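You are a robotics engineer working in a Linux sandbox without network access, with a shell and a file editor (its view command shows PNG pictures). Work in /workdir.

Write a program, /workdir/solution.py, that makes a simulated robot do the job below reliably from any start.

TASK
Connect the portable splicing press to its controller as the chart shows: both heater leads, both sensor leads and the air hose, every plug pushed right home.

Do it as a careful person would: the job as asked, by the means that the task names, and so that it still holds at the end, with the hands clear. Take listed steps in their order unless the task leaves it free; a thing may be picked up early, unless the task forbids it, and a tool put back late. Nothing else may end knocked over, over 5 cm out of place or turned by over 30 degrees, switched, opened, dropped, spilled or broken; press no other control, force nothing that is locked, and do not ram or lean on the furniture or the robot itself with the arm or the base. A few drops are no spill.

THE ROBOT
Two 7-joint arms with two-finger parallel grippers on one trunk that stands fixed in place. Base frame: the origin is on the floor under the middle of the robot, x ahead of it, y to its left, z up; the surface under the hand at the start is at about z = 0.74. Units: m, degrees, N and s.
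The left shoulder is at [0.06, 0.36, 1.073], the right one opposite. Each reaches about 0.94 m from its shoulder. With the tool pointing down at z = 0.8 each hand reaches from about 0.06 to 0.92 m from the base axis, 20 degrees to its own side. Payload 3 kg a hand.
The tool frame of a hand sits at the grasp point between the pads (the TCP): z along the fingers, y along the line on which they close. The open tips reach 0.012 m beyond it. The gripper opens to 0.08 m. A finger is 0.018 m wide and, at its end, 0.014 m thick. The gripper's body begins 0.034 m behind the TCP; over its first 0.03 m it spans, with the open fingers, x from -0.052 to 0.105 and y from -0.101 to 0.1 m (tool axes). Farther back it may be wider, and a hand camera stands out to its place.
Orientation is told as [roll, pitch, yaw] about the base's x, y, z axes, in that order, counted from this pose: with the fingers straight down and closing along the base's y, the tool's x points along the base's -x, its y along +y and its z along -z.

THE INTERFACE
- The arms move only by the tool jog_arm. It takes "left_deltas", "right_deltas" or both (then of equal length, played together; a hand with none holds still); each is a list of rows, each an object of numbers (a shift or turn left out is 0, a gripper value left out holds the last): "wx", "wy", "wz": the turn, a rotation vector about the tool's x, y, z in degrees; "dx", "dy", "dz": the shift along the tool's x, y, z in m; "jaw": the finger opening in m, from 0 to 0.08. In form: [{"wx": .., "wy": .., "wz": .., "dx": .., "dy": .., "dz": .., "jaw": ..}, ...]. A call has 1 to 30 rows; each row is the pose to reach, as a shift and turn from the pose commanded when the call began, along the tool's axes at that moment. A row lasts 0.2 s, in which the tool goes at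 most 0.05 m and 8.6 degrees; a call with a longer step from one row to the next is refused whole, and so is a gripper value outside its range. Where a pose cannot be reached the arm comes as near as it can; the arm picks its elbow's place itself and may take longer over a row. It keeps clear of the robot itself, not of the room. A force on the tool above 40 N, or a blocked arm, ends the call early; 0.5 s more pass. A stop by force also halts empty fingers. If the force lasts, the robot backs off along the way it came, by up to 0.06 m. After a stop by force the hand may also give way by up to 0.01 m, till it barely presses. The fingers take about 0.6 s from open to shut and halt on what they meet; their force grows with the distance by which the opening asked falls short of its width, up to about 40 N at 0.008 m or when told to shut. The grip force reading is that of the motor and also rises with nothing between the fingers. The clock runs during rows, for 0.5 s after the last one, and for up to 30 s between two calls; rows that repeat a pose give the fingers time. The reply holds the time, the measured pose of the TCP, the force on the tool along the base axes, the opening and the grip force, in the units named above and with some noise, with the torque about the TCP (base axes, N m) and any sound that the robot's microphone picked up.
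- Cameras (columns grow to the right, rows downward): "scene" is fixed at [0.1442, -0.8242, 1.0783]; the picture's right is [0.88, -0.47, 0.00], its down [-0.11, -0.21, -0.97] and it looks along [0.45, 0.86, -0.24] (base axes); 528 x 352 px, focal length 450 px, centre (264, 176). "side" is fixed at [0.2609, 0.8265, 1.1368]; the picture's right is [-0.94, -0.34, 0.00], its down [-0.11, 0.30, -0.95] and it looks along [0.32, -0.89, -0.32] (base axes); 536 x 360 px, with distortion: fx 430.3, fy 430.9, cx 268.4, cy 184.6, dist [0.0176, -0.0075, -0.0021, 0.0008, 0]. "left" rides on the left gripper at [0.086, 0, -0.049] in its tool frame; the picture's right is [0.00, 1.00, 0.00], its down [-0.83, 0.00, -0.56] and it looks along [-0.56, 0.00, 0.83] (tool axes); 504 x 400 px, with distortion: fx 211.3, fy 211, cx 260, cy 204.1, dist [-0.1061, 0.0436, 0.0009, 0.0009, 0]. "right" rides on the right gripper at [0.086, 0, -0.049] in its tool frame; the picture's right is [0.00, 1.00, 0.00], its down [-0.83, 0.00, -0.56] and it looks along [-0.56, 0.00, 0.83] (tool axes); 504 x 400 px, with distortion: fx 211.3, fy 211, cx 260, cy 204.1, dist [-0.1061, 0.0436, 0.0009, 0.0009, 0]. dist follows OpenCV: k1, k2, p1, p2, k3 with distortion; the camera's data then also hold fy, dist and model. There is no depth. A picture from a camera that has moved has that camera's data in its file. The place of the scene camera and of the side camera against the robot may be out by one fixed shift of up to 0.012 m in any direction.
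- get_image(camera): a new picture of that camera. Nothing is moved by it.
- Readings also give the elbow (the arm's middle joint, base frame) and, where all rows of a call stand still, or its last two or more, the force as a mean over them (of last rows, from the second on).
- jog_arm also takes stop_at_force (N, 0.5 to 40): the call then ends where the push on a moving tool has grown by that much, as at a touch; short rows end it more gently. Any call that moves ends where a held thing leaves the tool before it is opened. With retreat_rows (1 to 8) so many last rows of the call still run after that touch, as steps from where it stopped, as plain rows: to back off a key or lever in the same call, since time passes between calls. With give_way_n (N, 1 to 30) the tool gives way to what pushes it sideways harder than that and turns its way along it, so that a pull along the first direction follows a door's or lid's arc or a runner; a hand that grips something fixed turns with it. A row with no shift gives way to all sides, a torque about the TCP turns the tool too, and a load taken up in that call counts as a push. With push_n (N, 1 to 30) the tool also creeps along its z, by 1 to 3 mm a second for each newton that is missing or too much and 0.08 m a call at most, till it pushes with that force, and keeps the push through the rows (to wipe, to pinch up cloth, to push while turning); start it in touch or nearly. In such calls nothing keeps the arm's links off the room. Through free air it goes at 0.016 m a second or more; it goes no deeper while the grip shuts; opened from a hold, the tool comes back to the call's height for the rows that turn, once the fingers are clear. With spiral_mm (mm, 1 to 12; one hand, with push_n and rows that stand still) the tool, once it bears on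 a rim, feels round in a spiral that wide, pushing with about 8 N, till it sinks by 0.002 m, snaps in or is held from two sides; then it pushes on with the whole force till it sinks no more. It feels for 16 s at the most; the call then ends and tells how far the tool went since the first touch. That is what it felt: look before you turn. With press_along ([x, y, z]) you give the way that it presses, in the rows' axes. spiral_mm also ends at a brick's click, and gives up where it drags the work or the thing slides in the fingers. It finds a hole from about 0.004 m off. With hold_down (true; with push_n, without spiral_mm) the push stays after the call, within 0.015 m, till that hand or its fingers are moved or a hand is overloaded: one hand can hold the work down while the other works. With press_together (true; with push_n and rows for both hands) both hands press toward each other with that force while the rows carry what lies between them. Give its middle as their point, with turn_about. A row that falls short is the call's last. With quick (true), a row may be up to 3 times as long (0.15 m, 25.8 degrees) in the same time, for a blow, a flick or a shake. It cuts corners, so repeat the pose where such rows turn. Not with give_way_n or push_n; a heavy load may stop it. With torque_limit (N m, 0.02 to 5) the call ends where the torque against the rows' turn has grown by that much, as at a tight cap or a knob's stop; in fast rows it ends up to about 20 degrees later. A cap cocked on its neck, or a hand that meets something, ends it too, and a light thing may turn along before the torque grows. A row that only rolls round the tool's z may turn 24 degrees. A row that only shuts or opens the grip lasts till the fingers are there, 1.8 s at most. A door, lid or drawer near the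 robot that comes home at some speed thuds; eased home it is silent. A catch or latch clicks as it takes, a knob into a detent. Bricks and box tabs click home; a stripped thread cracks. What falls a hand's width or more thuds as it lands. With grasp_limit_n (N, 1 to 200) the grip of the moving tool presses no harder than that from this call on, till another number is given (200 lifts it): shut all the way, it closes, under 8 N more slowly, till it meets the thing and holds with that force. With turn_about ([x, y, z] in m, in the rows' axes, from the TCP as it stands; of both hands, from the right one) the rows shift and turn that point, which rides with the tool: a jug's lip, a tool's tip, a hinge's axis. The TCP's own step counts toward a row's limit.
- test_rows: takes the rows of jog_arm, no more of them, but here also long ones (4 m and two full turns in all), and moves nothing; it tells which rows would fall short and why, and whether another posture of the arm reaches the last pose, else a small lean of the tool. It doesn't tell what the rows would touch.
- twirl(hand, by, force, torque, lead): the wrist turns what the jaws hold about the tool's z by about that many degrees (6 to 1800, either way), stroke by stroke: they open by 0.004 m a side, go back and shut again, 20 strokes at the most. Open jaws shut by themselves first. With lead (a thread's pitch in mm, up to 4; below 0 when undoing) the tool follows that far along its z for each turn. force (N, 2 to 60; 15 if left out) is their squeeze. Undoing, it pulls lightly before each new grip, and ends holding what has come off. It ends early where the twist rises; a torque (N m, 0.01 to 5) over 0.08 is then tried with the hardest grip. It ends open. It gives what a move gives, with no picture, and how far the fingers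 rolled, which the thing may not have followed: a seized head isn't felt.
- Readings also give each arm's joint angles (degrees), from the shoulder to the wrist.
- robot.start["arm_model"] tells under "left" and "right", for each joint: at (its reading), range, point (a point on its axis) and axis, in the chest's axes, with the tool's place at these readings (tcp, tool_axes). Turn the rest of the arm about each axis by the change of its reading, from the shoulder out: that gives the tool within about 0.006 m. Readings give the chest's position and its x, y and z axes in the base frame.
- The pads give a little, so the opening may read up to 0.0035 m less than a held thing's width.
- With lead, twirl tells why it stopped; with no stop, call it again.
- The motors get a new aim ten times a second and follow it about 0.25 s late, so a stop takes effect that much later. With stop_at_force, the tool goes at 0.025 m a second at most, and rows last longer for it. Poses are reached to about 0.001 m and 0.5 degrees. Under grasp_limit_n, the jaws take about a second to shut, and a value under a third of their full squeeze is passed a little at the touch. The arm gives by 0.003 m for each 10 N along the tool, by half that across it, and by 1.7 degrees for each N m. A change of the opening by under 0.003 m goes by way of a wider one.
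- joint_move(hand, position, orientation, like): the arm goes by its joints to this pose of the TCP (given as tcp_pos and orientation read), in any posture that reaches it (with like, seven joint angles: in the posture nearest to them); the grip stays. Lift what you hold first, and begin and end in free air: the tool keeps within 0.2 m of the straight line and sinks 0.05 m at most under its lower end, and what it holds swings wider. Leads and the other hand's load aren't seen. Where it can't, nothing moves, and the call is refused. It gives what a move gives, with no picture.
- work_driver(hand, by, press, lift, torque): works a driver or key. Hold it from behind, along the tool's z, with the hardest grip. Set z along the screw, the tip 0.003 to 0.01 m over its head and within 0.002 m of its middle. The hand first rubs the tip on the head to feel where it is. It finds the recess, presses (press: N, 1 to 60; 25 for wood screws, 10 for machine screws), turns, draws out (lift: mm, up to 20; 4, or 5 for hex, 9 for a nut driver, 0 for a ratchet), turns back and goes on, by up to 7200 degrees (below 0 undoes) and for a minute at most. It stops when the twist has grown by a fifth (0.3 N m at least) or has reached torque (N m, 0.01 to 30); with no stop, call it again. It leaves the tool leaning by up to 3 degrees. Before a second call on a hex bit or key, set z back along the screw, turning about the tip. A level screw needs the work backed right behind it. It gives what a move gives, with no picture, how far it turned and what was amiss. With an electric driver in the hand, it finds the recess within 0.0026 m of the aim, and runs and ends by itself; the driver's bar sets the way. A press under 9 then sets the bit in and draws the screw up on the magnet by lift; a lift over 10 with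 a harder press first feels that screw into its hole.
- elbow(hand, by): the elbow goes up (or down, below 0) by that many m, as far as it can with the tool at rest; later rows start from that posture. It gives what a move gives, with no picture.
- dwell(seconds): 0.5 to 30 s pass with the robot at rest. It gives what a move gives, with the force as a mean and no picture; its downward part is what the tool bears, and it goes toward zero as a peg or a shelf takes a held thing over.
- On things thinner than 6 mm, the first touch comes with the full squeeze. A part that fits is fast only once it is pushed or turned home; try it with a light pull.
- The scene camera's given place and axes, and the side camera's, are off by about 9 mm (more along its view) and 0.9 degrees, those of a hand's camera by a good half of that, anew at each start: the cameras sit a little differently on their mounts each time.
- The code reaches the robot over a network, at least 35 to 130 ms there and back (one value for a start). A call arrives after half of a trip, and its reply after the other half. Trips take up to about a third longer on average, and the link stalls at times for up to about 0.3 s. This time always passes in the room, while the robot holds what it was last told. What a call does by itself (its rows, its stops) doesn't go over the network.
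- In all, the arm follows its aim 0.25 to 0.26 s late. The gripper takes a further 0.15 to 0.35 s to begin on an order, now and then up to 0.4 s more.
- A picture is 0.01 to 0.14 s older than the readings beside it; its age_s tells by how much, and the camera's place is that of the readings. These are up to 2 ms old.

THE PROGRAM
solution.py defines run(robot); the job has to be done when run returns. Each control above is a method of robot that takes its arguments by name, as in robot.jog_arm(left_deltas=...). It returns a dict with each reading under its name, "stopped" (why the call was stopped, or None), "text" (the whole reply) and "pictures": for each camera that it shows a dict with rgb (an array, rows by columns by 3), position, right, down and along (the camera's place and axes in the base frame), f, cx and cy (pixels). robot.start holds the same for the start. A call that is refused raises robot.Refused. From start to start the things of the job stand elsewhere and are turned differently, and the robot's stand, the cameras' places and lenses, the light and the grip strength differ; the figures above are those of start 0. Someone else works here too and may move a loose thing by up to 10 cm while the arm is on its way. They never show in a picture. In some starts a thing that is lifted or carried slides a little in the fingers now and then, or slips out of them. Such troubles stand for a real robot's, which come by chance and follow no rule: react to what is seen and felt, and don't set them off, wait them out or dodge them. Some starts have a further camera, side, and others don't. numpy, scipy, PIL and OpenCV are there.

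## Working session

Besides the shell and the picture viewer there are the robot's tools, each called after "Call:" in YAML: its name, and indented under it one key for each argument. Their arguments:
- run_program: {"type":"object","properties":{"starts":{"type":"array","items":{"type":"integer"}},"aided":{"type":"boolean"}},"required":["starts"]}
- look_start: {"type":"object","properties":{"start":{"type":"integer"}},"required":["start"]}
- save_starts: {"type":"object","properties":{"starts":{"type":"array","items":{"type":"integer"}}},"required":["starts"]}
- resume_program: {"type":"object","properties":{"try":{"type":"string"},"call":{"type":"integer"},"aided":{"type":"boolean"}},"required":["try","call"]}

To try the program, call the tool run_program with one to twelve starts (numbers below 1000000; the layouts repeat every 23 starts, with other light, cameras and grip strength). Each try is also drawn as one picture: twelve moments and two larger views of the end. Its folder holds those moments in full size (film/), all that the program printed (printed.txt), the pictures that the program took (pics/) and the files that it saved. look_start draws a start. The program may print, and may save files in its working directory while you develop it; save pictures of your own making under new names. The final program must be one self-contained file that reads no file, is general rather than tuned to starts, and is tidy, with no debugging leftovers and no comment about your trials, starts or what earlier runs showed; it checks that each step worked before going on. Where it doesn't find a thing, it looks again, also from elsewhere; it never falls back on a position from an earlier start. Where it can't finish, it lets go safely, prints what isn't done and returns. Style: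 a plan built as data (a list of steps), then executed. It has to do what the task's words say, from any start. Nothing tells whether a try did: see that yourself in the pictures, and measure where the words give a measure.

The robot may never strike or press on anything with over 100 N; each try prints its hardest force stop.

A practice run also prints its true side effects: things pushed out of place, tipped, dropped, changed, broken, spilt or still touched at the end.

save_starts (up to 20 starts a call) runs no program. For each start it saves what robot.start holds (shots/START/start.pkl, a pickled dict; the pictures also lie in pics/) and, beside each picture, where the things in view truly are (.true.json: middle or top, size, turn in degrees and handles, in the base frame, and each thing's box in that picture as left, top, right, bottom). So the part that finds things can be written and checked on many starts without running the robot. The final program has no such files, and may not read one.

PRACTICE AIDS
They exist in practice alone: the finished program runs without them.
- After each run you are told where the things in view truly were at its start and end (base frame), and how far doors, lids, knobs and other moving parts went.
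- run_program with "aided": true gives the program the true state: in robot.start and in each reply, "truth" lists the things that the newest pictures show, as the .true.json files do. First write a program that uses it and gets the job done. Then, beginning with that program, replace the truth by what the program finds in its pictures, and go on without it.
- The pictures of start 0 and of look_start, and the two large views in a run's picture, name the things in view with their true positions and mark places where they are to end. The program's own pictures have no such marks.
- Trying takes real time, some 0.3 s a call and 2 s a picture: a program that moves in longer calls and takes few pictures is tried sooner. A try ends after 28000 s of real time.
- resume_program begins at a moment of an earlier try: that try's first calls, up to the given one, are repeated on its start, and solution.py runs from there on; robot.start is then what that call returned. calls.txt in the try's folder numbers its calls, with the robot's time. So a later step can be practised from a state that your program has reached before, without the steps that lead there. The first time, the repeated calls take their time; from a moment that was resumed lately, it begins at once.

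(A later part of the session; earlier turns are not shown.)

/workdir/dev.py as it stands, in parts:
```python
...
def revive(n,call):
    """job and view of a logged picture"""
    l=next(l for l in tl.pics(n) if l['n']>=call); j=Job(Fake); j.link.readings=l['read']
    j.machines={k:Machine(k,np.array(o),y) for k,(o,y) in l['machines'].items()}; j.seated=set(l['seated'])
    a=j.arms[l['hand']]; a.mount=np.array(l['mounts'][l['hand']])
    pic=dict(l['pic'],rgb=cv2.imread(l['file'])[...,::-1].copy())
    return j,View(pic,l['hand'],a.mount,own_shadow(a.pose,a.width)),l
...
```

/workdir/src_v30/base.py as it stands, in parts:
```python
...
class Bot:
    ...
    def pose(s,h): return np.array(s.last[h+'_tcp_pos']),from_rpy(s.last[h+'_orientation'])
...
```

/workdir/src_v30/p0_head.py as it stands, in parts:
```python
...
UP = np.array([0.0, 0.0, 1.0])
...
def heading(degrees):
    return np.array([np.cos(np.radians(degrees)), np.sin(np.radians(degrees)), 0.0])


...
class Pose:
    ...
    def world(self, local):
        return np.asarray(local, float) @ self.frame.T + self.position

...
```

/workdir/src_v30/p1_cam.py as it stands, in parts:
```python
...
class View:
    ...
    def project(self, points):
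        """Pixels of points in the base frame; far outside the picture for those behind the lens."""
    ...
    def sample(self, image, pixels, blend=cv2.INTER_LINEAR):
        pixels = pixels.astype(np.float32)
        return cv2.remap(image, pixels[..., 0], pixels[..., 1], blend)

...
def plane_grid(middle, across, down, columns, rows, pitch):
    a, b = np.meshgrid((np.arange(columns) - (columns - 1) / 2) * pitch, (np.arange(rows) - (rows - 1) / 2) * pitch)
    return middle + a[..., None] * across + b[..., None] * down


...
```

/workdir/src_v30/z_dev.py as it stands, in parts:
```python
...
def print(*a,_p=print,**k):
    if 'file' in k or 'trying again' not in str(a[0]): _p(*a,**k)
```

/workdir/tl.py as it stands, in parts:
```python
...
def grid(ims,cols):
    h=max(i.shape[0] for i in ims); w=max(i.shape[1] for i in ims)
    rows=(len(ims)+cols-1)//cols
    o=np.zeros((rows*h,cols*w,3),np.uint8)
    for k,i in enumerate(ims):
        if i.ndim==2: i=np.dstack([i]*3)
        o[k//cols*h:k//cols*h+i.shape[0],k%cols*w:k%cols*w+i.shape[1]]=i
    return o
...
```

```bash
cd /workdir && python - <<'E'
from dev import *
ims=[]
for run,n in(('031_start141',79),('031_start141',82),('031_start141',141),('031_start141',145),('031_start141',147),('031_start164',79)):
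    j,v,l=revive(run,n); m=j.machines['controller']
    g=plane_grid(m.pose.world([-0.048,0,0.02]),heading(m.yaw-90),-UP,700,200,0.0005); ims.append(v.sample(v.rgb,v.project(g),cv2.INTER_CUBIC)); print(l['n'],l['tag'],v.eye,m.origin,m.yaw)
    for t in l['truth'] or []:
        if 'controller' in t['name']: print('   ',t['centre'],t.get('tilt'))
cv2.imwrite('v/a.png',tl.grid(ims,2)[...,::-1])
E
```

```text
79 over [ 0.4774 -0.0165  1.0198] [ 0.7213 -0.1488  0.7397] 5.2559394234927
    [0.744, -0.146, 0.806] 0
82 over [ 0.5091 -0.3271  1.0259] [ 0.7213 -0.1488  0.7397] 5.2559394234927
    [0.744, -0.146, 0.806] 0
141 over [ 0.5086 -0.3275  1.0274] [ 0.7213 -0.1488  0.7397] 5.2559394234927
    [0.744, -0.146, 0.806] 0
146 over [ 0.6506 -0.0902  0.9986] [ 0.7211 -0.1491  0.7405] 5.033408034093047
    [0.744, -0.146, 0.806] 0
148 over [ 0.5774 -0.1628  0.9044] [ 0.7211 -0.1491  0.7405] 5.033408034093047
    [0.744, -0.146, 0.806] 0
83 over [ 0.4677 -0.0144  1.038 ] [ 0.7208 -0.1479  0.74  ] 5.246400086109998
    [0.744, -0.146, 0.806] 0
```

View /workdir/v/a.png

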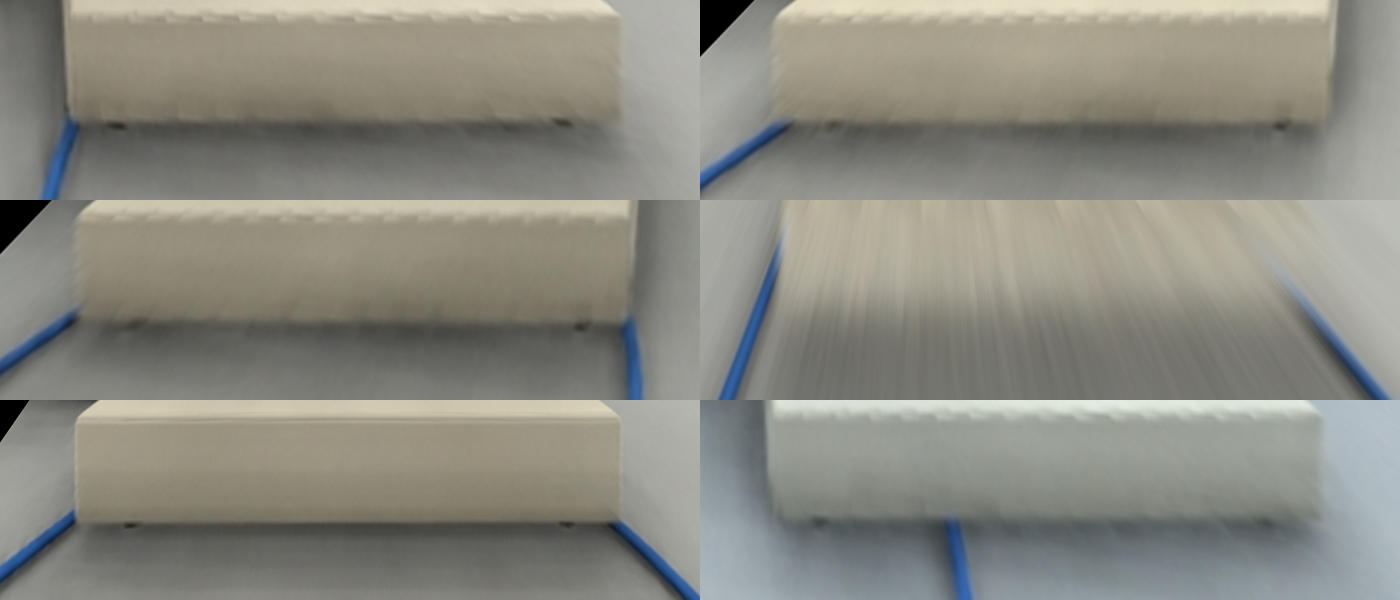

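```bash
cd /workdir; wc -l src/*.py; cat src/p5_job.py | head -420
```

```text
    97 src/base.py
    16 src/e1.py
    20 src/e10.py
    23 src/e2.py
    32 src/e3.py
    36 src/e4.py
    45 src/e5.py
    29 src/e6.py
     5 src/e7.py
     9 src/e8.py
    12 src/e9.py
   250 src/p0_head.py
   196 src/p1_cam.py
   246 src/p2_plug.py
   179 src/p3_arm.py
   339 src/p4_plan.py
   624 src/p5_job.py
    43 src/x_collect.py
    91 src/z_dev.py
  2292 total


# ---------------------------------------------------------------- the job

SEARCH_SPOTS = [(0.5, 0.18, 1.02), (0.62, 0.18, 1.02), (0.42, 0.15, 1.0), (0.72, 0.12, 1.02),
                (0.55, 0.3, 1.02), (0.55, 0.02, 1.02)]
SURVEY_VIEWS = {"press": [(0, 45, 0.36, 0), (-30, 40, 0.22, -35), (0, 25, 0.19, 0), (30, 40, 0.22, 35)],
                "controller": [(0, 45, 0.36, 0), (-45, 65, 0.22, 0), (0, 35, 0.18, 0), (45, 65, 0.22, 0)]}
OVERVIEWS = [(-0.28, 0.08, 0.29), (-0.22, 0.24, 0.27), (-0.26, -0.08, 0.27), (-0.37, -0.03, 0.27),
             (-0.35, 0.17, 0.24), (-0.08, 0.22, 0.29)]
TRAVEL_HEIGHT = 0.2
HOVER = PIN + 0.025
USUAL_LEAN = {"press": 30, "controller": -39}
REGRIP_LEANS = {"press": (45, 60), "controller": (-39, -33, -27)}
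REGRIP_SETBACK = {"press": 0.002, "controller": 0.007}
ORDER = {"press": ["yellow", "green", "black", "blue", "red"],
         "controller": ["red", "black", "blue", "green", "yellow"]}


class Job:
    def __init__(self, robot):
        self.link = Link(robot)
        self.arms = {hand: Arm(self.link, hand) for hand in ("left", "right")}
        self.machines, self.sightings, self.seated, self.parked = {}, [], set(), set()
        self.way_in, self.obstructions, self.inspected, self.pops = {}, [], set(), 0

    # -------- moving

    def space(self, filled=(), but=None):
        """As it is now, or as it will be once these sockets are filled too; the plug in the socket but is left out."""
        sockets = sorted((self.seated | set(filled)) - {but})
        seated = [self.machines[name].seated_plug(colour) for name, colour in sockets]
        return Space(list(self.machines.values()), seated)

    def arm_for(self, name):
        """The arm that works at this machine, with the other one out of its way."""
        for hand in set(self.arms) - self.parked - {HAND_FOR[name]}:
            self.park(hand)
        self.parked.discard(HAND_FOR[name])
        return self.arms[HAND_FOR[name]]

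    def park(self, hand):
        arm = self.arms[hand]
        self.rise_to(arm, Pose(np.array([0.36, 0.5 * arm.outward, 1.06]), LEVEL))
        self.parked.add(hand)

    def travel(self, arm, goal, jaw=None, held=None, height=TRAVEL_HEIGHT, rest=1, feel=None):
        """Go by a clear way at this height over the bench or more, feeling ahead where it is tight,
        or all along if feel gives the force to stop at."""
        space = self.space()
        way = space.route(arm.pose, goal, max(arm.width, jaw or 0), held, space.bench + height)
        for tight, stretch in groupby(way, key=lambda step: step[1]):
            poses = [pose for pose, _ in stretch]
            options = {"stop_at_force": feel or 15} if tight or feel else {}
            if arm.play(poses, jaw, 0.015 if tight else 0.045, rest * (poses[-1] is way[-1][0]), **options):
                raise Met("the hand met something on its way")
        if distance(arm.pose.position, goal.position) > 0.01:
            raise OutOfReach("the arm fell short of its goal")

    def rise_to(self, arm, goal):
        """Take the open hand to a pose high over the bench, feeling for cords if it has been among them."""
        for sidestep in (0, 0.03, -0.03, None):
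            try:
                self.travel(arm, goal, jaw=OPEN, feel=6 if arm.hand in self.way_in else None)
            except OutOfReach:
                arm.follow(arm.pose.raised_to(goal.position[2]), stop_at_force=6)
            except Met:
                if sidestep is None or arm.hand not in self.way_in:
                    raise
                self.slip_out(arm, sidestep)
                continue
            self.way_in.pop(arm.hand, None)
            return arm.unwind(goal)

    def face(self, name):
        """The arm that works at this machine, brought high in front of it."""
        arm = self.arm_for(name)
        self.rise_to(arm, camera_at(self.machines[name].pose.world([-0.24, 0, 0.29])))
        return arm

    def slip_out(self, arm, sidestep):
        """Get rid of a cord that hangs on the hand: go back to where it went in, and leave straight upwards."""
        entry = self.way_in[arm.hand]
        aside = entry.shifted(entry.frame[:, 1] * sidestep)
        with suppress(Trouble):
            self.travel(arm, entry, height=0, feel=8)
            arm.follow(aside, step=0.01, stop_at_force=6)
            arm.follow(arm.pose.shifted(UP * 0.1), step=0.015, stop_at_force=5)

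    # -------- looking

    def locate(self, name):
        """Find the machine in the hand camera's picture, looking from elsewhere if need be."""
        arm = self.arm_for(name)
        for spot in [None] + SEARCH_SPOTS:
            if spot:
                arm.follow(arm.pose.raised_to(1.0), Pose(np.multiply(spot, [1, arm.outward, 1]), LEVEL), rest=1)
            found = find_machine(arm.look(), name, BENCH_Z, 5 if spot is None else 4)
            if found:
                self.machines[name] = found
                return
        raise Trouble(f"the {name} was not found")

    def survey(self, name):
        """Sight the machine's sockets from several sides."""
        arm = self.arm_for(name)
        for _ in range(3):
            self.locate(name)
            machine, sightings = self.machines[name], []
            for azimuth, elevation, reach, roll in SURVEY_VIEWS[name]:
                arm.follow(viewpoint(machine.middle, machine.yaw + azimuth, elevation, reach, roll), rest=2)
                view = arm.look()
                pixels = match_sockets(view, machine, 0.016)
                if len(pixels) < 3:
                    break
                sightings.append((view, name, pixels))
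            else:
                self.sightings += sightings
                return
        raise Trouble(f"the {name}'s sockets do not show clearly")

    def calibrate(self):
        mounts, self.machines, miss = calibrate(self.sightings, self.machines)
        if miss > 0.4:
            raise Trouble("the views of the sockets do not agree")
        for hand, mount in mounts.items():
            self.arms[hand].mount = mount

    def map(self, view, middle, size, pitch):
        space = self.space()
        obstacles = space.boxes + [plug.box(0.004) for plug in space.seated]
        return BenchMap(view, middle, size, pitch, space.bench, obstacles)

    def look_down(self, name, eye):
        """A wide map of the bench, seen by the hand that works at this machine."""
        arm = self.arm_for(name)
        self.rise_to(arm, camera_at(eye))
        view = arm.look()
        self.keep_track(view, name)
        return self.map(view, view.eye + [0.19, 0, 0], (0.56, 0.72), 0.001)

    def keep_track(self, view, name):
        """Correct the machine's place if its empty sockets show that it has moved."""
        machine, empty = self.machines[name], [colour for colour in CHART if (name, colour) not in self.seated]
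        pixels = match_sockets(view, machine, 0.012, 0.75, empty) or match_sockets(view, machine, 0.025, 0.85, empty)
        shift = max((distance(view.project(machine.socket(colour)), pixels[colour]) for colour in pixels), default=0)
        if not pixels and len(empty) > 2:
            self.machines[name] = find_machine(view, name, machine.origin[2], max(len(empty) - 1, 3), False) or machine
        elif shift > (1.5 if len(pixels) > 1 else 3.0):
            moved, miss = place_machine(view, machine, pixels, False)
            self.machines[name] = moved if miss < 0.6 else machine

    def anchor(self, colour):
        """Where this lead's cord leaves a seated plug, if it does."""
        return next((plug.tail for plug in self.space().seated if plug.colour == colour), None)

    def tethered(self, plugs):
        """Those plugs that are no farther from their lead's seated end than the cord allows."""
        return [plug for plug in plugs
                if self.anchor(plug.colour) is None or distance(self.anchor(plug.colour), plug.middle) < CORD + 0.08]

    def own_end(self, top, name, colour):
        """Of the loose plugs of this colour in view, the one meant for this machine."""
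        outward, plugs = OUTWARD[name], self.tethered(top.plugs(colour))[:2]
        if self.anchor(colour) is None:
            between = np.mean([machine.origin[1] for machine in self.machines.values()])
            plugs = [plug for plug in plugs if (plug.middle[1] - between + 0.1 * plug.axis[1]) * outward > 0]
        return plugs[0] if plugs else None

    def find_aloft(self, name, colour, views):
        """The plug of this colour, if it lies on the controller or hangs in the air."""
        arm, machine, space = self.arm_for(name), self.machines[name], self.space()
        for azimuth in (0, -35, 35):
            self.rise_to(arm, viewpoint(machine.pose.world([-0.04, 0, 0.05]), machine.yaw + azimuth, 58, 0.3))
            views = views + [arm.look()]
        spots = machine.pose.world(np.mgrid[-0.26:0.05:0.005, -0.3:0.3:0.005, 0.008:0.18:0.005].reshape(3, -1).T)
        for box in space.boxes + [plug.box(0.01) for plug in space.seated]:
            spots = spots[box.gap(spots) > 0.003]
        dark = [other.boxes()[-1] for other in space.machines if colour == "black"]
        maps = [BenchMap(view, machine.origin, (0.7, 0.9), 0.001, space.bench, dark) for view in views]
        return plug_aloft(maps, colour, spots)

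    def find_plug(self, name, colour, trust):
        """A map and the plug in it. Trust says where to expect it first: "bench", "air" or, on the bench again,
        "cord", by which a plug that no view shows is at the end of its cord."""
        tops = []
        for spot in OVERVIEWS:
            tops.append(self.look_down(name, self.machines[name].pose.world(np.multiply(spot, [1, OUTWARD[name], 1]))))
            plug = self.own_end(tops[-1], name, colour)
            if plug:
                break
        top = tops[-1] if plug else tops[0]
        if trust == "air" or (trust == "bench" and plug is None):
            plug = self.find_aloft(name, colour, [top.view for top in tops]) or plug
        if plug:
            return top, plug
        return self.outermost_end(tops, name, colour)

    def outermost_end(self, tops, name, colour):
        """The map and the plug, seen or inferred, that is farthest on this machine's side. An end where
        another map shows the cord going on counts less."""
        def rank(pair):
            plug = pair[1]
            return plug.middle[1] * OUTWARD[name] - 0.15 * any(distance(point, plug.tail) < 0.012 for point in inner)

        inner = [point for top in tops for line in top.cords(colour) for point in line[3:-3]]
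        found = [(top, plug) for top in tops for plug in self.tethered(top.plugs(colour) + top.inferred_plugs(colour))]
        if not found:
            raise Trouble(f"the {colour} lead was not found")
        return max(found, key=rank)

    def look_at(self, arm, plug, poses):
        """A map round the plug from the first of these poses that the hand can take, and the plug in it."""
        space = self.space().with_cords()
        pose = next((pose for pose in poses if space.clearance(pose, OPEN) > ROOMY and arm.reaches(pose)), arm.pose)
        self.travel(arm, pose, jaw=OPEN, height=0.1, rest=2)
        near = self.map(arm.look(), plug.middle, (0.3, 0.3) if plug.seen else (0.4, 0.4), 0.0006)
        return near, nearest(near.plugs(plug.colour), plug, 0.025 if plug.seen else 0.07)

    def close_look(self, arm, plug):
        """The plug from the side and from above, which also tells whether it lies flat."""
        across = float(np.clip(wrapped(bearing(plug.axis) + 90, 180), -50, 50))
        side, from_side = self.look_at(arm, plug, [viewpoint(plug.middle, facing, elevation, reach)
                                                   for elevation, reach in ((40, 0.21), (45, 0.26), (55, 0.22))
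                                                   for facing in (across, 0, across + 30, across - 30)])
        for turns in ((0, 35, -35), (-35, 35))[:1 + plug.seen]:
            near, from_above = self.look_at(arm, plug, [
                camera_at(plug.middle + UP * height - back * heading(across + more), across + more, lean)
                for back, height, lean in ((0.0, 0.19, -15), (0.04, 0.22, -10), (0.07, 0.26, 0), (0.14, 0.26, 0))
                for more in turns])
            if from_above:
                break
        else:
            inferred = nearest(near.inferred_plugs(plug.colour), plug, 0.08)
            if inferred is None:
                raise Trouble(f"the {plug.colour} plug is not where it was")
            return near, inferred
        if from_side and distance(from_side.middle, from_above.middle) < 0.025:
            tilted = fit_plug([near, side], from_above, flat=False)
            slope, rise = abs(tilted.axis[2]), tilted.middle[2] - from_above.middle[2]
            if (slope > 0.07 or rise > 0.002) and rise > slope * plug.lead.barrel / 2 - 0.0012:
                return near, tilted
        return near, from_above

    def inspect(self, name):
        """Take note of any socket of this machine that has lost its plug."""
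        if name not in self.inspected:
            view = self.face(name).look()
            self.keep_track(view, name)
            self.seated -= {(name, colour) for colour in match_sockets(view, self.machines[name], 0.025, 0.85)}
            self.inspected.add(name)

    # -------- handling plugs

    def loose_plugs(self, top, but):
        return [plug for colour in CHART for plug in top.plugs(colour) if distance(plug.middle, but.middle) > 0.012]

    def obstructed(self, grip):
        return any(grip.pose.near(pose, 0.03, 25) for pose in self.obstructions)

    def choose_grip(self, arm, top, plug, name, loose, tried, firm):
        machine, space, others = self.machines[name], self.space().including(loose), top.others(plug)
        if plug.aloft(top.bench):
            grips = ranked(aloft_grips(plug, top.bench) + rakes(plug, space, []), space, top, others, tried)
        else:
            arched = [colour for colour in CHART if all((other, colour) in self.seated for other in ORDER)]
            on_cord = list(cord_places(plug, top, arched))
            grips = loose_grips(plug, top, on_cord) + rakes(plug, space, on_cord)
            if firm and plug.seen:
                grips += firm_grips(plug, machine, lean_for(space, machine, plug.colour), space.bench)
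            grips = with_sweeps(grips, plug, space, top, others, tried)
        for grip in sorted(grips, key=self.obstructed)[:25]:
            if arm.reaches(grip.pose.shifted(UP * 0.1), grip.pose):
                return grip
        raise Trouble(f"there is no room to grip the {plug.colour} plug")

    def pick(self, name, top, plug, tried, firm):
        """Take hold of the plug and lift it. Gives the grip and the plug's pose in the tool's frame,
        or nothing if the fingers first had to make room."""
        arm, loose = self.arm_for(name), self.loose_plugs(top, plug)
        near, plug = (top, plug) if plug.aloft(top.bench) else self.close_look(arm, plug)
        grip = self.choose_grip(arm, near, plug, name, loose, tried, firm)
        tried.append(grip)
        above = grip.pose.shifted(UP * 0.024)
        self.way_in[arm.hand] = above
        try:
            self.travel(arm, above, jaw=grip.jaw, height=0.11)
        except Trouble:
            self.obstructions.append(grip.pose)
            self.way_in[arm.hand] = arm.pose
            raise
        arm.settle(above)
        arm.follow(grip.pose, step=0.006, rest=1, stop_at_force=6)
        if grip.stroke is not None:
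            return self.rake(arm, grip)
        short = arm.pose.position[2] - grip.pose.position[2]
        if short > max(1.2 * grip.radius, 0.004):
            raise Trouble(f"the fingers did not get down round the {plug.colour} plug")
        arm.set_jaw(0)
        crosswise = arm.width > 2 * grip.radius + 0.008
        held = arm.pose.sees((plug if crosswise else grip.aligned).pose)
        arm.follow(arm.pose.shifted(UP * 0.028), step=0.014, stop_at_force=15)
        if arm.width < grip.radius:
            raise Trouble(f"the fingers missed the {plug.colour} plug")
        bite = plug.middle[2] - near.bench - grip.tips - short
        return replace(grip, firm=grip.firm and bite > 0.0005 and self.holds(arm, plug.colour)), held

    def rake(self, arm, grip):
        start = arm.pose.raised_to(grip.pose.position[2])
        arm.follow(start, start.shifted(grip.stroke), step=0.006, stop_at_force=6)
        arm.follow(arm.pose.shifted(UP * 0.04), step=0.015, stop_at_force=8)

    def holds(self, arm, colour):
        return abs(arm.width - (2 * CHART[colour].radius - 0.0013)) < 0.0015

    def ready_grip(self, name, plug, space):
        """The grip that takes this plug straight to its socket with room to spare, if there is one."""
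        grips = firm_grips(plug, self.machines[name], USUAL_LEAN[name], space.bench, (-15, 0))[::4]
        roomy = all(space.clearance(grip.pose, grip.jaw) > 0.012 and not self.obstructed(grip) for grip in grips)
        return grips[0] if roomy else None

    def lay_down(self, name, top, plug, grip, held, filled):
        """Put the held plug where it can be gripped well, also once these sockets are filled."""
        arm, machine = self.arm_for(name), self.machines[name]
        if arm.width < grip.radius:
            raise Trouble(f"the {plug.colour} plug slipped out of the fingers")
        loose, trailing = self.loose_plugs(top, plug), distance(grip.pose.position, plug.middle) * grip.on_cord
        space, later = self.space().including(loose), self.space(filled).including(loose).with_cords()
        places = ((laid.pose.carrying(held), self.ready_grip(name, laid, later))
                  for laid in resting_places(top, plug, machine, self.anchor(plug.colour), trailing))
        places = ((down, ready) for down, ready in places if ready and space.clearance(down, grip.jaw) > 0.008)
        down = next((down for down, ready in islice(places, 20) if arm.reaches(down.shifted(UP * 0.03), down)
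                     and arm.reaches(ready.pose.shifted(UP * 0.1), ready.pose)), grip.pose)
        self.travel(arm, down.shifted(UP * 0.025), held=held, height=0, rest=0, feel=6)
        self.put_down(arm, down)

    def put_down(self, arm, down):
        arm.follow(down.shifted(UP * 0.001), step=0.008, rest=1, stop_at_force=5)
        arm.set_jaw(min(OPEN, arm.width + 0.012))
        arm.follow(arm.pose.shifted(UP * 0.04), step=0.02, stop_at_force=8)

    def line_up(self, arm, machine, colour, held, loose):
        """Bring the held plug before its socket, if it can be from a side that leaves the wrist some way to go.
        Gives the tool's pose with the plug home."""
        homes, tried = seatings(self.space().including(loose), machine, colour, held), []
        easy = [(home, 9) for home, gap in homes if gap > 0.002]
        for home, spare in easy + [(home, 0) for home, gap in homes[:8] if gap > -0.003]:
            hover = home.shifted(-machine.inward * HOVER)
            repeated = spare and any(home.near(other, 1, 8) for other in tried)
            if repeated or not arm.reaches(hover, home, home.pitched(spare)):
                continue
            tried.append(home)
            with suppress(OutOfReach):
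                self.travel(arm, hover, held=held, height=0.07, feel=12)
                if not spare or arm.wrist_spare > 4.5:
                    return home
        raise Trouble(f"there is no room at the {colour} plug's socket")

    def insert(self, name, colour, held, loose):
        """Carry the plug to its socket and push it home, or else bring it back. Tells whether it snapped in."""
        arm, machine = self.arm_for(name), self.machines[name]
        lifted = arm.pose
        with suppress(Trouble):
            home = self.line_up(arm, machine, colour, held, loose)
            if any(self.holds(arm, colour) and self.plug_in(arm, machine, home, spiral) for spiral in (6, 10)):
                return True
        if arm.wrist_spare < 15:
            steeper = arm.pose.shifted(UP * 0.03 - heading(machine.yaw) * 0.03).pitched(-25)
            arm.follow(steeper, step=0.015, stop_at_force=8)
        self.travel(arm, lifted, held=held, height=0.07, feel=12)
        return False

    def plug_in(self, arm, machine, home, spiral):
        """Feel for the hole and push; a plug that jams in it is gripped anew, which lets it straighten."""
        def way_left():
            return (home.position - arm.pose.position) @ machine.inward

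        mouth = home.shifted(-machine.inward * (PIN + 0.005))
        if not arm.follow(mouth, step=0.006, rest=1, stop_at_force=5):
            arm.settle(mouth)
        if self.push(arm, machine, spiral):
            return True
        if way_left() < PIN / 2:
            arm.set_jaw(arm.width + 0.005)
            arm.set_jaw(0)
            if self.push(arm, machine, 1):
                return True
        arm.follow(arm.pose.shifted(machine.inward * (way_left() - HOVER)), step=0.008)
        return False

    def push(self, arm, machine, spiral):
        heard = len(self.link.sounds)
        arm.jog([{}] * 3, push_n=20, spiral_mm=spiral, press_along=(arm.pose.frame.T @ machine.inward).tolist())
        return "snap" in self.link.sounds[heard:]

    def let_go(self, arm):
        arm.set_jaw(min(OPEN, arm.width + 0.009))
        arm.follow(arm.pose.drawn_back(0.04), step=0.01, stop_at_force=12)
        self.way_in[arm.hand] = arm.pose

    def recover(self, arm):
        """Free the hand after a mishap."""
        arm.set_jaw(min(OPEN, arm.width + 0.012))
        if arm.pose.position[2] < self.space().bench + 0.05:
            arm.follow(arm.pose.shifted(UP * 0.03 - heading(0) * 0.005), step=0.01, stop_at_force=8)

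    # -------- freeing a lead that runs behind one of the controller's feet

    def caught_lead(self, name):
        """The colour of a lead that comes out from under the controller on the side of this machine's hand."""
        side, frame = OUTWARD[name], self.machines["controller"].pose
        top = self.look_down(name, frame.world([-0.23, 0.157 * side, 0.29]))
        strip = frame.world([(x, 0.146 * side, 0.0035) for x in np.arange(-0.04, 0.09, 0.001)])
        return next((colour for colour, lead in CHART.items()
                     if lead.hue and top.read(top.masks[colour], strip).sum() > 2), None)

    def stance(self, arm):
        """The pose from which this hand can push the controller's display, if it reaches that far."""
        controller = self.machines["controller"]
        stances = (Pose(controller.pose.world([0.025, side * arm.outward, 0.124]), tool_frame(controller.yaw, 35))
```

```bash
cd /workdir; sed -n 420,630p src/p5_job.py
```

```text
        stances = (Pose(controller.pose.world([0.025, side * arm.outward, 0.124]), tool_frame(controller.yaw, 35))
                   for side in (0, 0.04, 0.08))
        return next((ready for ready in stances if self.space().clearance(ready, 0) > 0.004
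                     and arm.reaches(ready, ready.shifted(heading(controller.yaw) * 0.044))), None)

    def tip_back(self, arm, ready):
        """Push the controller's display until the front feet are off the bench."""
        ahead = heading(self.machines["controller"].yaw)
        self.parked.discard(arm.hand)
        self.travel(arm, ready, jaw=0)
        if not arm.follow(ready.shifted(ahead * 0.025), step=0.003, rest=1, stop_at_force=5):
            raise Trouble("the fingers did not meet the controller")
        arm.follow(arm.pose.shifted(ahead * 0.027), step=0.004, rest=1)

    def sweep_round(self, arm, corner, again):
        """The hand's way round the controller's corner to the front, and farther round each time again."""
        yaw, span = self.machines["controller"].yaw, max(distance(corner[:2], arm.pose.position[:2]), 0.11)
        last = 160 + 20 * again
        first = np.clip(arm.outward * (bearing(arm.pose.position - corner) - yaw) % 360, 90, last - 10)
        return [Pose(corner + (span + longer) * heading(yaw + arm.outward * angle), arm.pose.frame)
                for angle, longer in zip(np.linspace(first, last, 5), np.linspace(0, 0.015 * (not again), 5))]

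    def draw_through(self, arm, corner, again, colour, held):
        """The left hand's way along the press until the lead's far end is past the controller's corner."""
        way = heading(bearing(self.machines["press"].pose.world([-0.19, 0.25, 0]) - corner))
        last = Plug(colour, corner + (CORD + 0.205 + 0.02 * again) * way, way).pose.carrying(held)
        return [arm.pose, arm.pose.shifted(heading(180) * 0.05), last]

    def pinned(self, arm, corner):
        """Whether the held lead withstands a light pull, as it does with one of the controller's feet on it."""
        away = heading(bearing(arm.pose.position - corner))
        return arm.follow(arm.pose.shifted(away * 0.022), step=0.005, rest=1, stop_at_force=4) is not None

    def unhook(self, name, colour, tried):
        """Bring the lead out from behind the foot on this hand's side while the other hand tips the controller back."""
        corner = self.machines["controller"].pose.world([-0.048, 0.14 * OUTWARD[name], 0.04])
        puller = name if self.stance(self.arms["left"]) else "press"
        helper = self.arms["right" if puller == "press" else "left"]
        ready = self.stance(helper)
        if ready is None:
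            raise Trouble("the controller's display is out of reach")
        picked = self.pick(puller, *self.find_plug(puller, colour, "cord"), tried, False)
        if not picked:
            return
        grip, held = picked
        arm = self.arm_for(puller)
        for again in range(3):
            if puller == name:
                way = self.sweep_round(arm, corner, again)
            else:
                way = self.draw_through(arm, corner, again, colour, held)
            with suppress(Met):
                self.travel(arm, way[0], held=held, height=0, feel=6)
            self.tip_back(helper, ready)
            arm.follow(*way[1:], step=0.01, rest=1, stop_at_force=10)
            helper.follow(ready, step=0.003, rest=1)
            if not self.pinned(arm, corner):
                break
        self.put_down(arm, arm.pose.shifted(UP * (grip.pose.position[2] - arm.pose.position[2])))

    def free_leads(self):
        """See to it that no lead is caught under the controller."""
        tried = {"press": [], "controller": []}
        for name in tried:
            for _ in range(6):
                try:
                    colour = self.caught_lead(name)
                    if colour is None:
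                        break
                    self.unhook(name, colour, tried[name])
                except Trouble as trouble:
                    print(f"{trouble}; trying again")
                    for hand in set(self.arms) - self.parked:
                        self.recover(self.arms[hand])
        if any(tried.values()):
            self.sightings = [sighting for sighting in self.sightings if sighting[1] != "controller"]
            self.survey("controller")
            self.calibrate()

    # -------- connecting

    def shut_in(self, top, name, colour, spared):
        """A plug whose turn comes later and that would by then be out of the hand's reach, if there is one,
        with the sockets that will be filled by then."""
        order = ORDER[name]
        for k in range(order.index(colour) + 1, len(order)):
            plug, filled = self.own_end(top, name, order[k]), [(name, earlier) for earlier in order[:k]]
            if plug is None or plug.colour in spared or (name, plug.colour) in self.seated:
                continue
            firm = firm_grips(plug, self.machines[name], USUAL_LEAN[name], top.bench)
            sure = [grip for grip in loose_grips(plug, top) if grip.cost < 3.6]
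            staying = [other for other in self.loose_plugs(top, plug) if other.colour != colour]
            soon = self.space([(name, colour)]).including(staying)
            if not fits(firm, self.space(filled).with_cords()) and not fits(sure, soon.with_cords()):
                return plug, filled
        return None

    def handle(self, name, top, plug, tried, filled):
        """Put the plug into its socket if its turn has come and the grip allows, or else in a better place."""
        self.inspected.clear()
        picked = self.pick(name, top, plug, tried, not filled)
        if not picked:
            return
        grip, held = picked
        if grip.firm and self.insert(name, plug.colour, held, self.loose_plugs(top, plug)):
            self.seated.add((name, plug.colour))
            self.let_go(self.arm_for(name))
        else:
            self.lay_down(name, top, plug, grip, held, filled)

    def connect(self, name, colour):
        tries, tried, mishaps = Counter(), {other: [] for other in CHART}, 0
        while (name, colour) not in self.seated:
            if tries[colour] == 15 or mishaps == 9:
                raise Trouble(f"the {colour} plug would not go into the {name}")
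            handled = colour
            try:
                top, plug = self.find_plug(name, colour, ("bench", "air", "cord")[mishaps % 3])
                swept = tried[colour] and tried[colour][-1].stroke is not None
                spared = [other for other in CHART if tries[other] >= 4 or (swept and tries[other])]
                plug, filled = self.shut_in(top, name, colour, spared) or (plug, ())
                handled = plug.colour
                self.handle(name, top, plug, tried[handled], filled)
                mishaps = 0
            except Trouble as trouble:
                print(f"{trouble}; trying again")
                self.recover(self.arms[HAND_FOR[name]])
                mishaps += handled == colour
            tries[handled] += 1

    def all_fast(self):
        """Whether as many plugs have snapped in, and not popped again, as there are in the sockets."""
        return self.link.sounds.count("snap") - self.link.sounds.count("pop") >= len(self.seated)

    def press_home(self, name, colour):
        """Grip a plug that should be in its socket and push it once more, or find that it is gone."""
        self.inspected.clear()
        arm, machine, space = self.face(name), self.machines[name], self.space(but=(name, colour))
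        holds = [usual_hold(machine, colour, lean) for lean in REGRIP_LEANS[name]]
        poses = (home.shifted(-machine.inward * REGRIP_SETBACK[name])
                 for held in holds for home, gap in seatings(space, machine, colour, held)[:5] if gap > 0.002)
        pose = next((pose for pose in poses if arm.reaches(pose.drawn_back(0.04), pose)), None)
        if pose is None:
            raise Trouble(f"there is no room at the {name}'s {colour} plug")
        self.way_in[arm.hand] = pose.drawn_back(0.04)
        self.travel(arm, pose.drawn_back(0.04), jaw=2 * CHART[colour].radius + 0.014, height=0.07, feel=8)
        arm.follow(pose, step=0.006, rest=1, stop_at_force=6)
        for _ in range(2):
            arm.set_jaw(0)
            if arm.width < CHART[colour].radius:
                self.seated.discard((name, colour))
            if (name, colour) not in self.seated or self.push(arm, machine, 1):
                break
            arm.set_jaw(arm.width + 0.005)
        self.let_go(arm)

    def secure(self):
        """If a plug was heard to pop, see whether it has left its socket, or else push plugs until one snaps in."""
        if self.pops == self.link.sounds.count("pop"):
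            return
        self.pops = self.link.sounds.count("pop")
        for name in ORDER:
            self.inspect(name)
        for name, colour in reversed(CONNECTIONS):
            if (name, colour) in self.seated and not self.all_fast():
                with suppress(Trouble):
                    self.press_home(name, colour)


# ---------------------------------------------------------------- the plan

CONNECTIONS = [(name, colour) for name, order in ORDER.items() for colour in order]

# A step that finds its work done moves nothing, so the later rounds only mend what has come undone.
ROUND = [
    *[step for name, colour in CONNECTIONS for step in ((Job.connect, name, colour), (Job.secure,))],
    (Job.inspect, "controller"),
    (Job.inspect, "press"),
]
PLAN = [
    (Job.survey, "controller"),
    (Job.survey, "press"),
    (Job.calibrate,),
    (Job.free_leads,),
    *ROUND * 3,
    (Job.park, "left"),
    (Job.park, "right"),
]
GROUNDWORK = (Job.survey, Job.calibrate)


def run(robot):
    job = Job(robot)
    for step, *arguments in PLAN:
        try:
            step(job, *arguments)
        except Trouble as trouble:
            print(f"{step.__name__}: {trouble}")
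            if step in GROUNDWORK:
                break
    for name, colour in CONNECTIONS:
        if (name, colour) not in job.seated:
            print(f"Not done: the {colour} plug is not in the {name}'s {CHART[colour].socket} socket.")
    if not job.all_fast():
        print("Not done: a plug came loose and may not be right home.")
```

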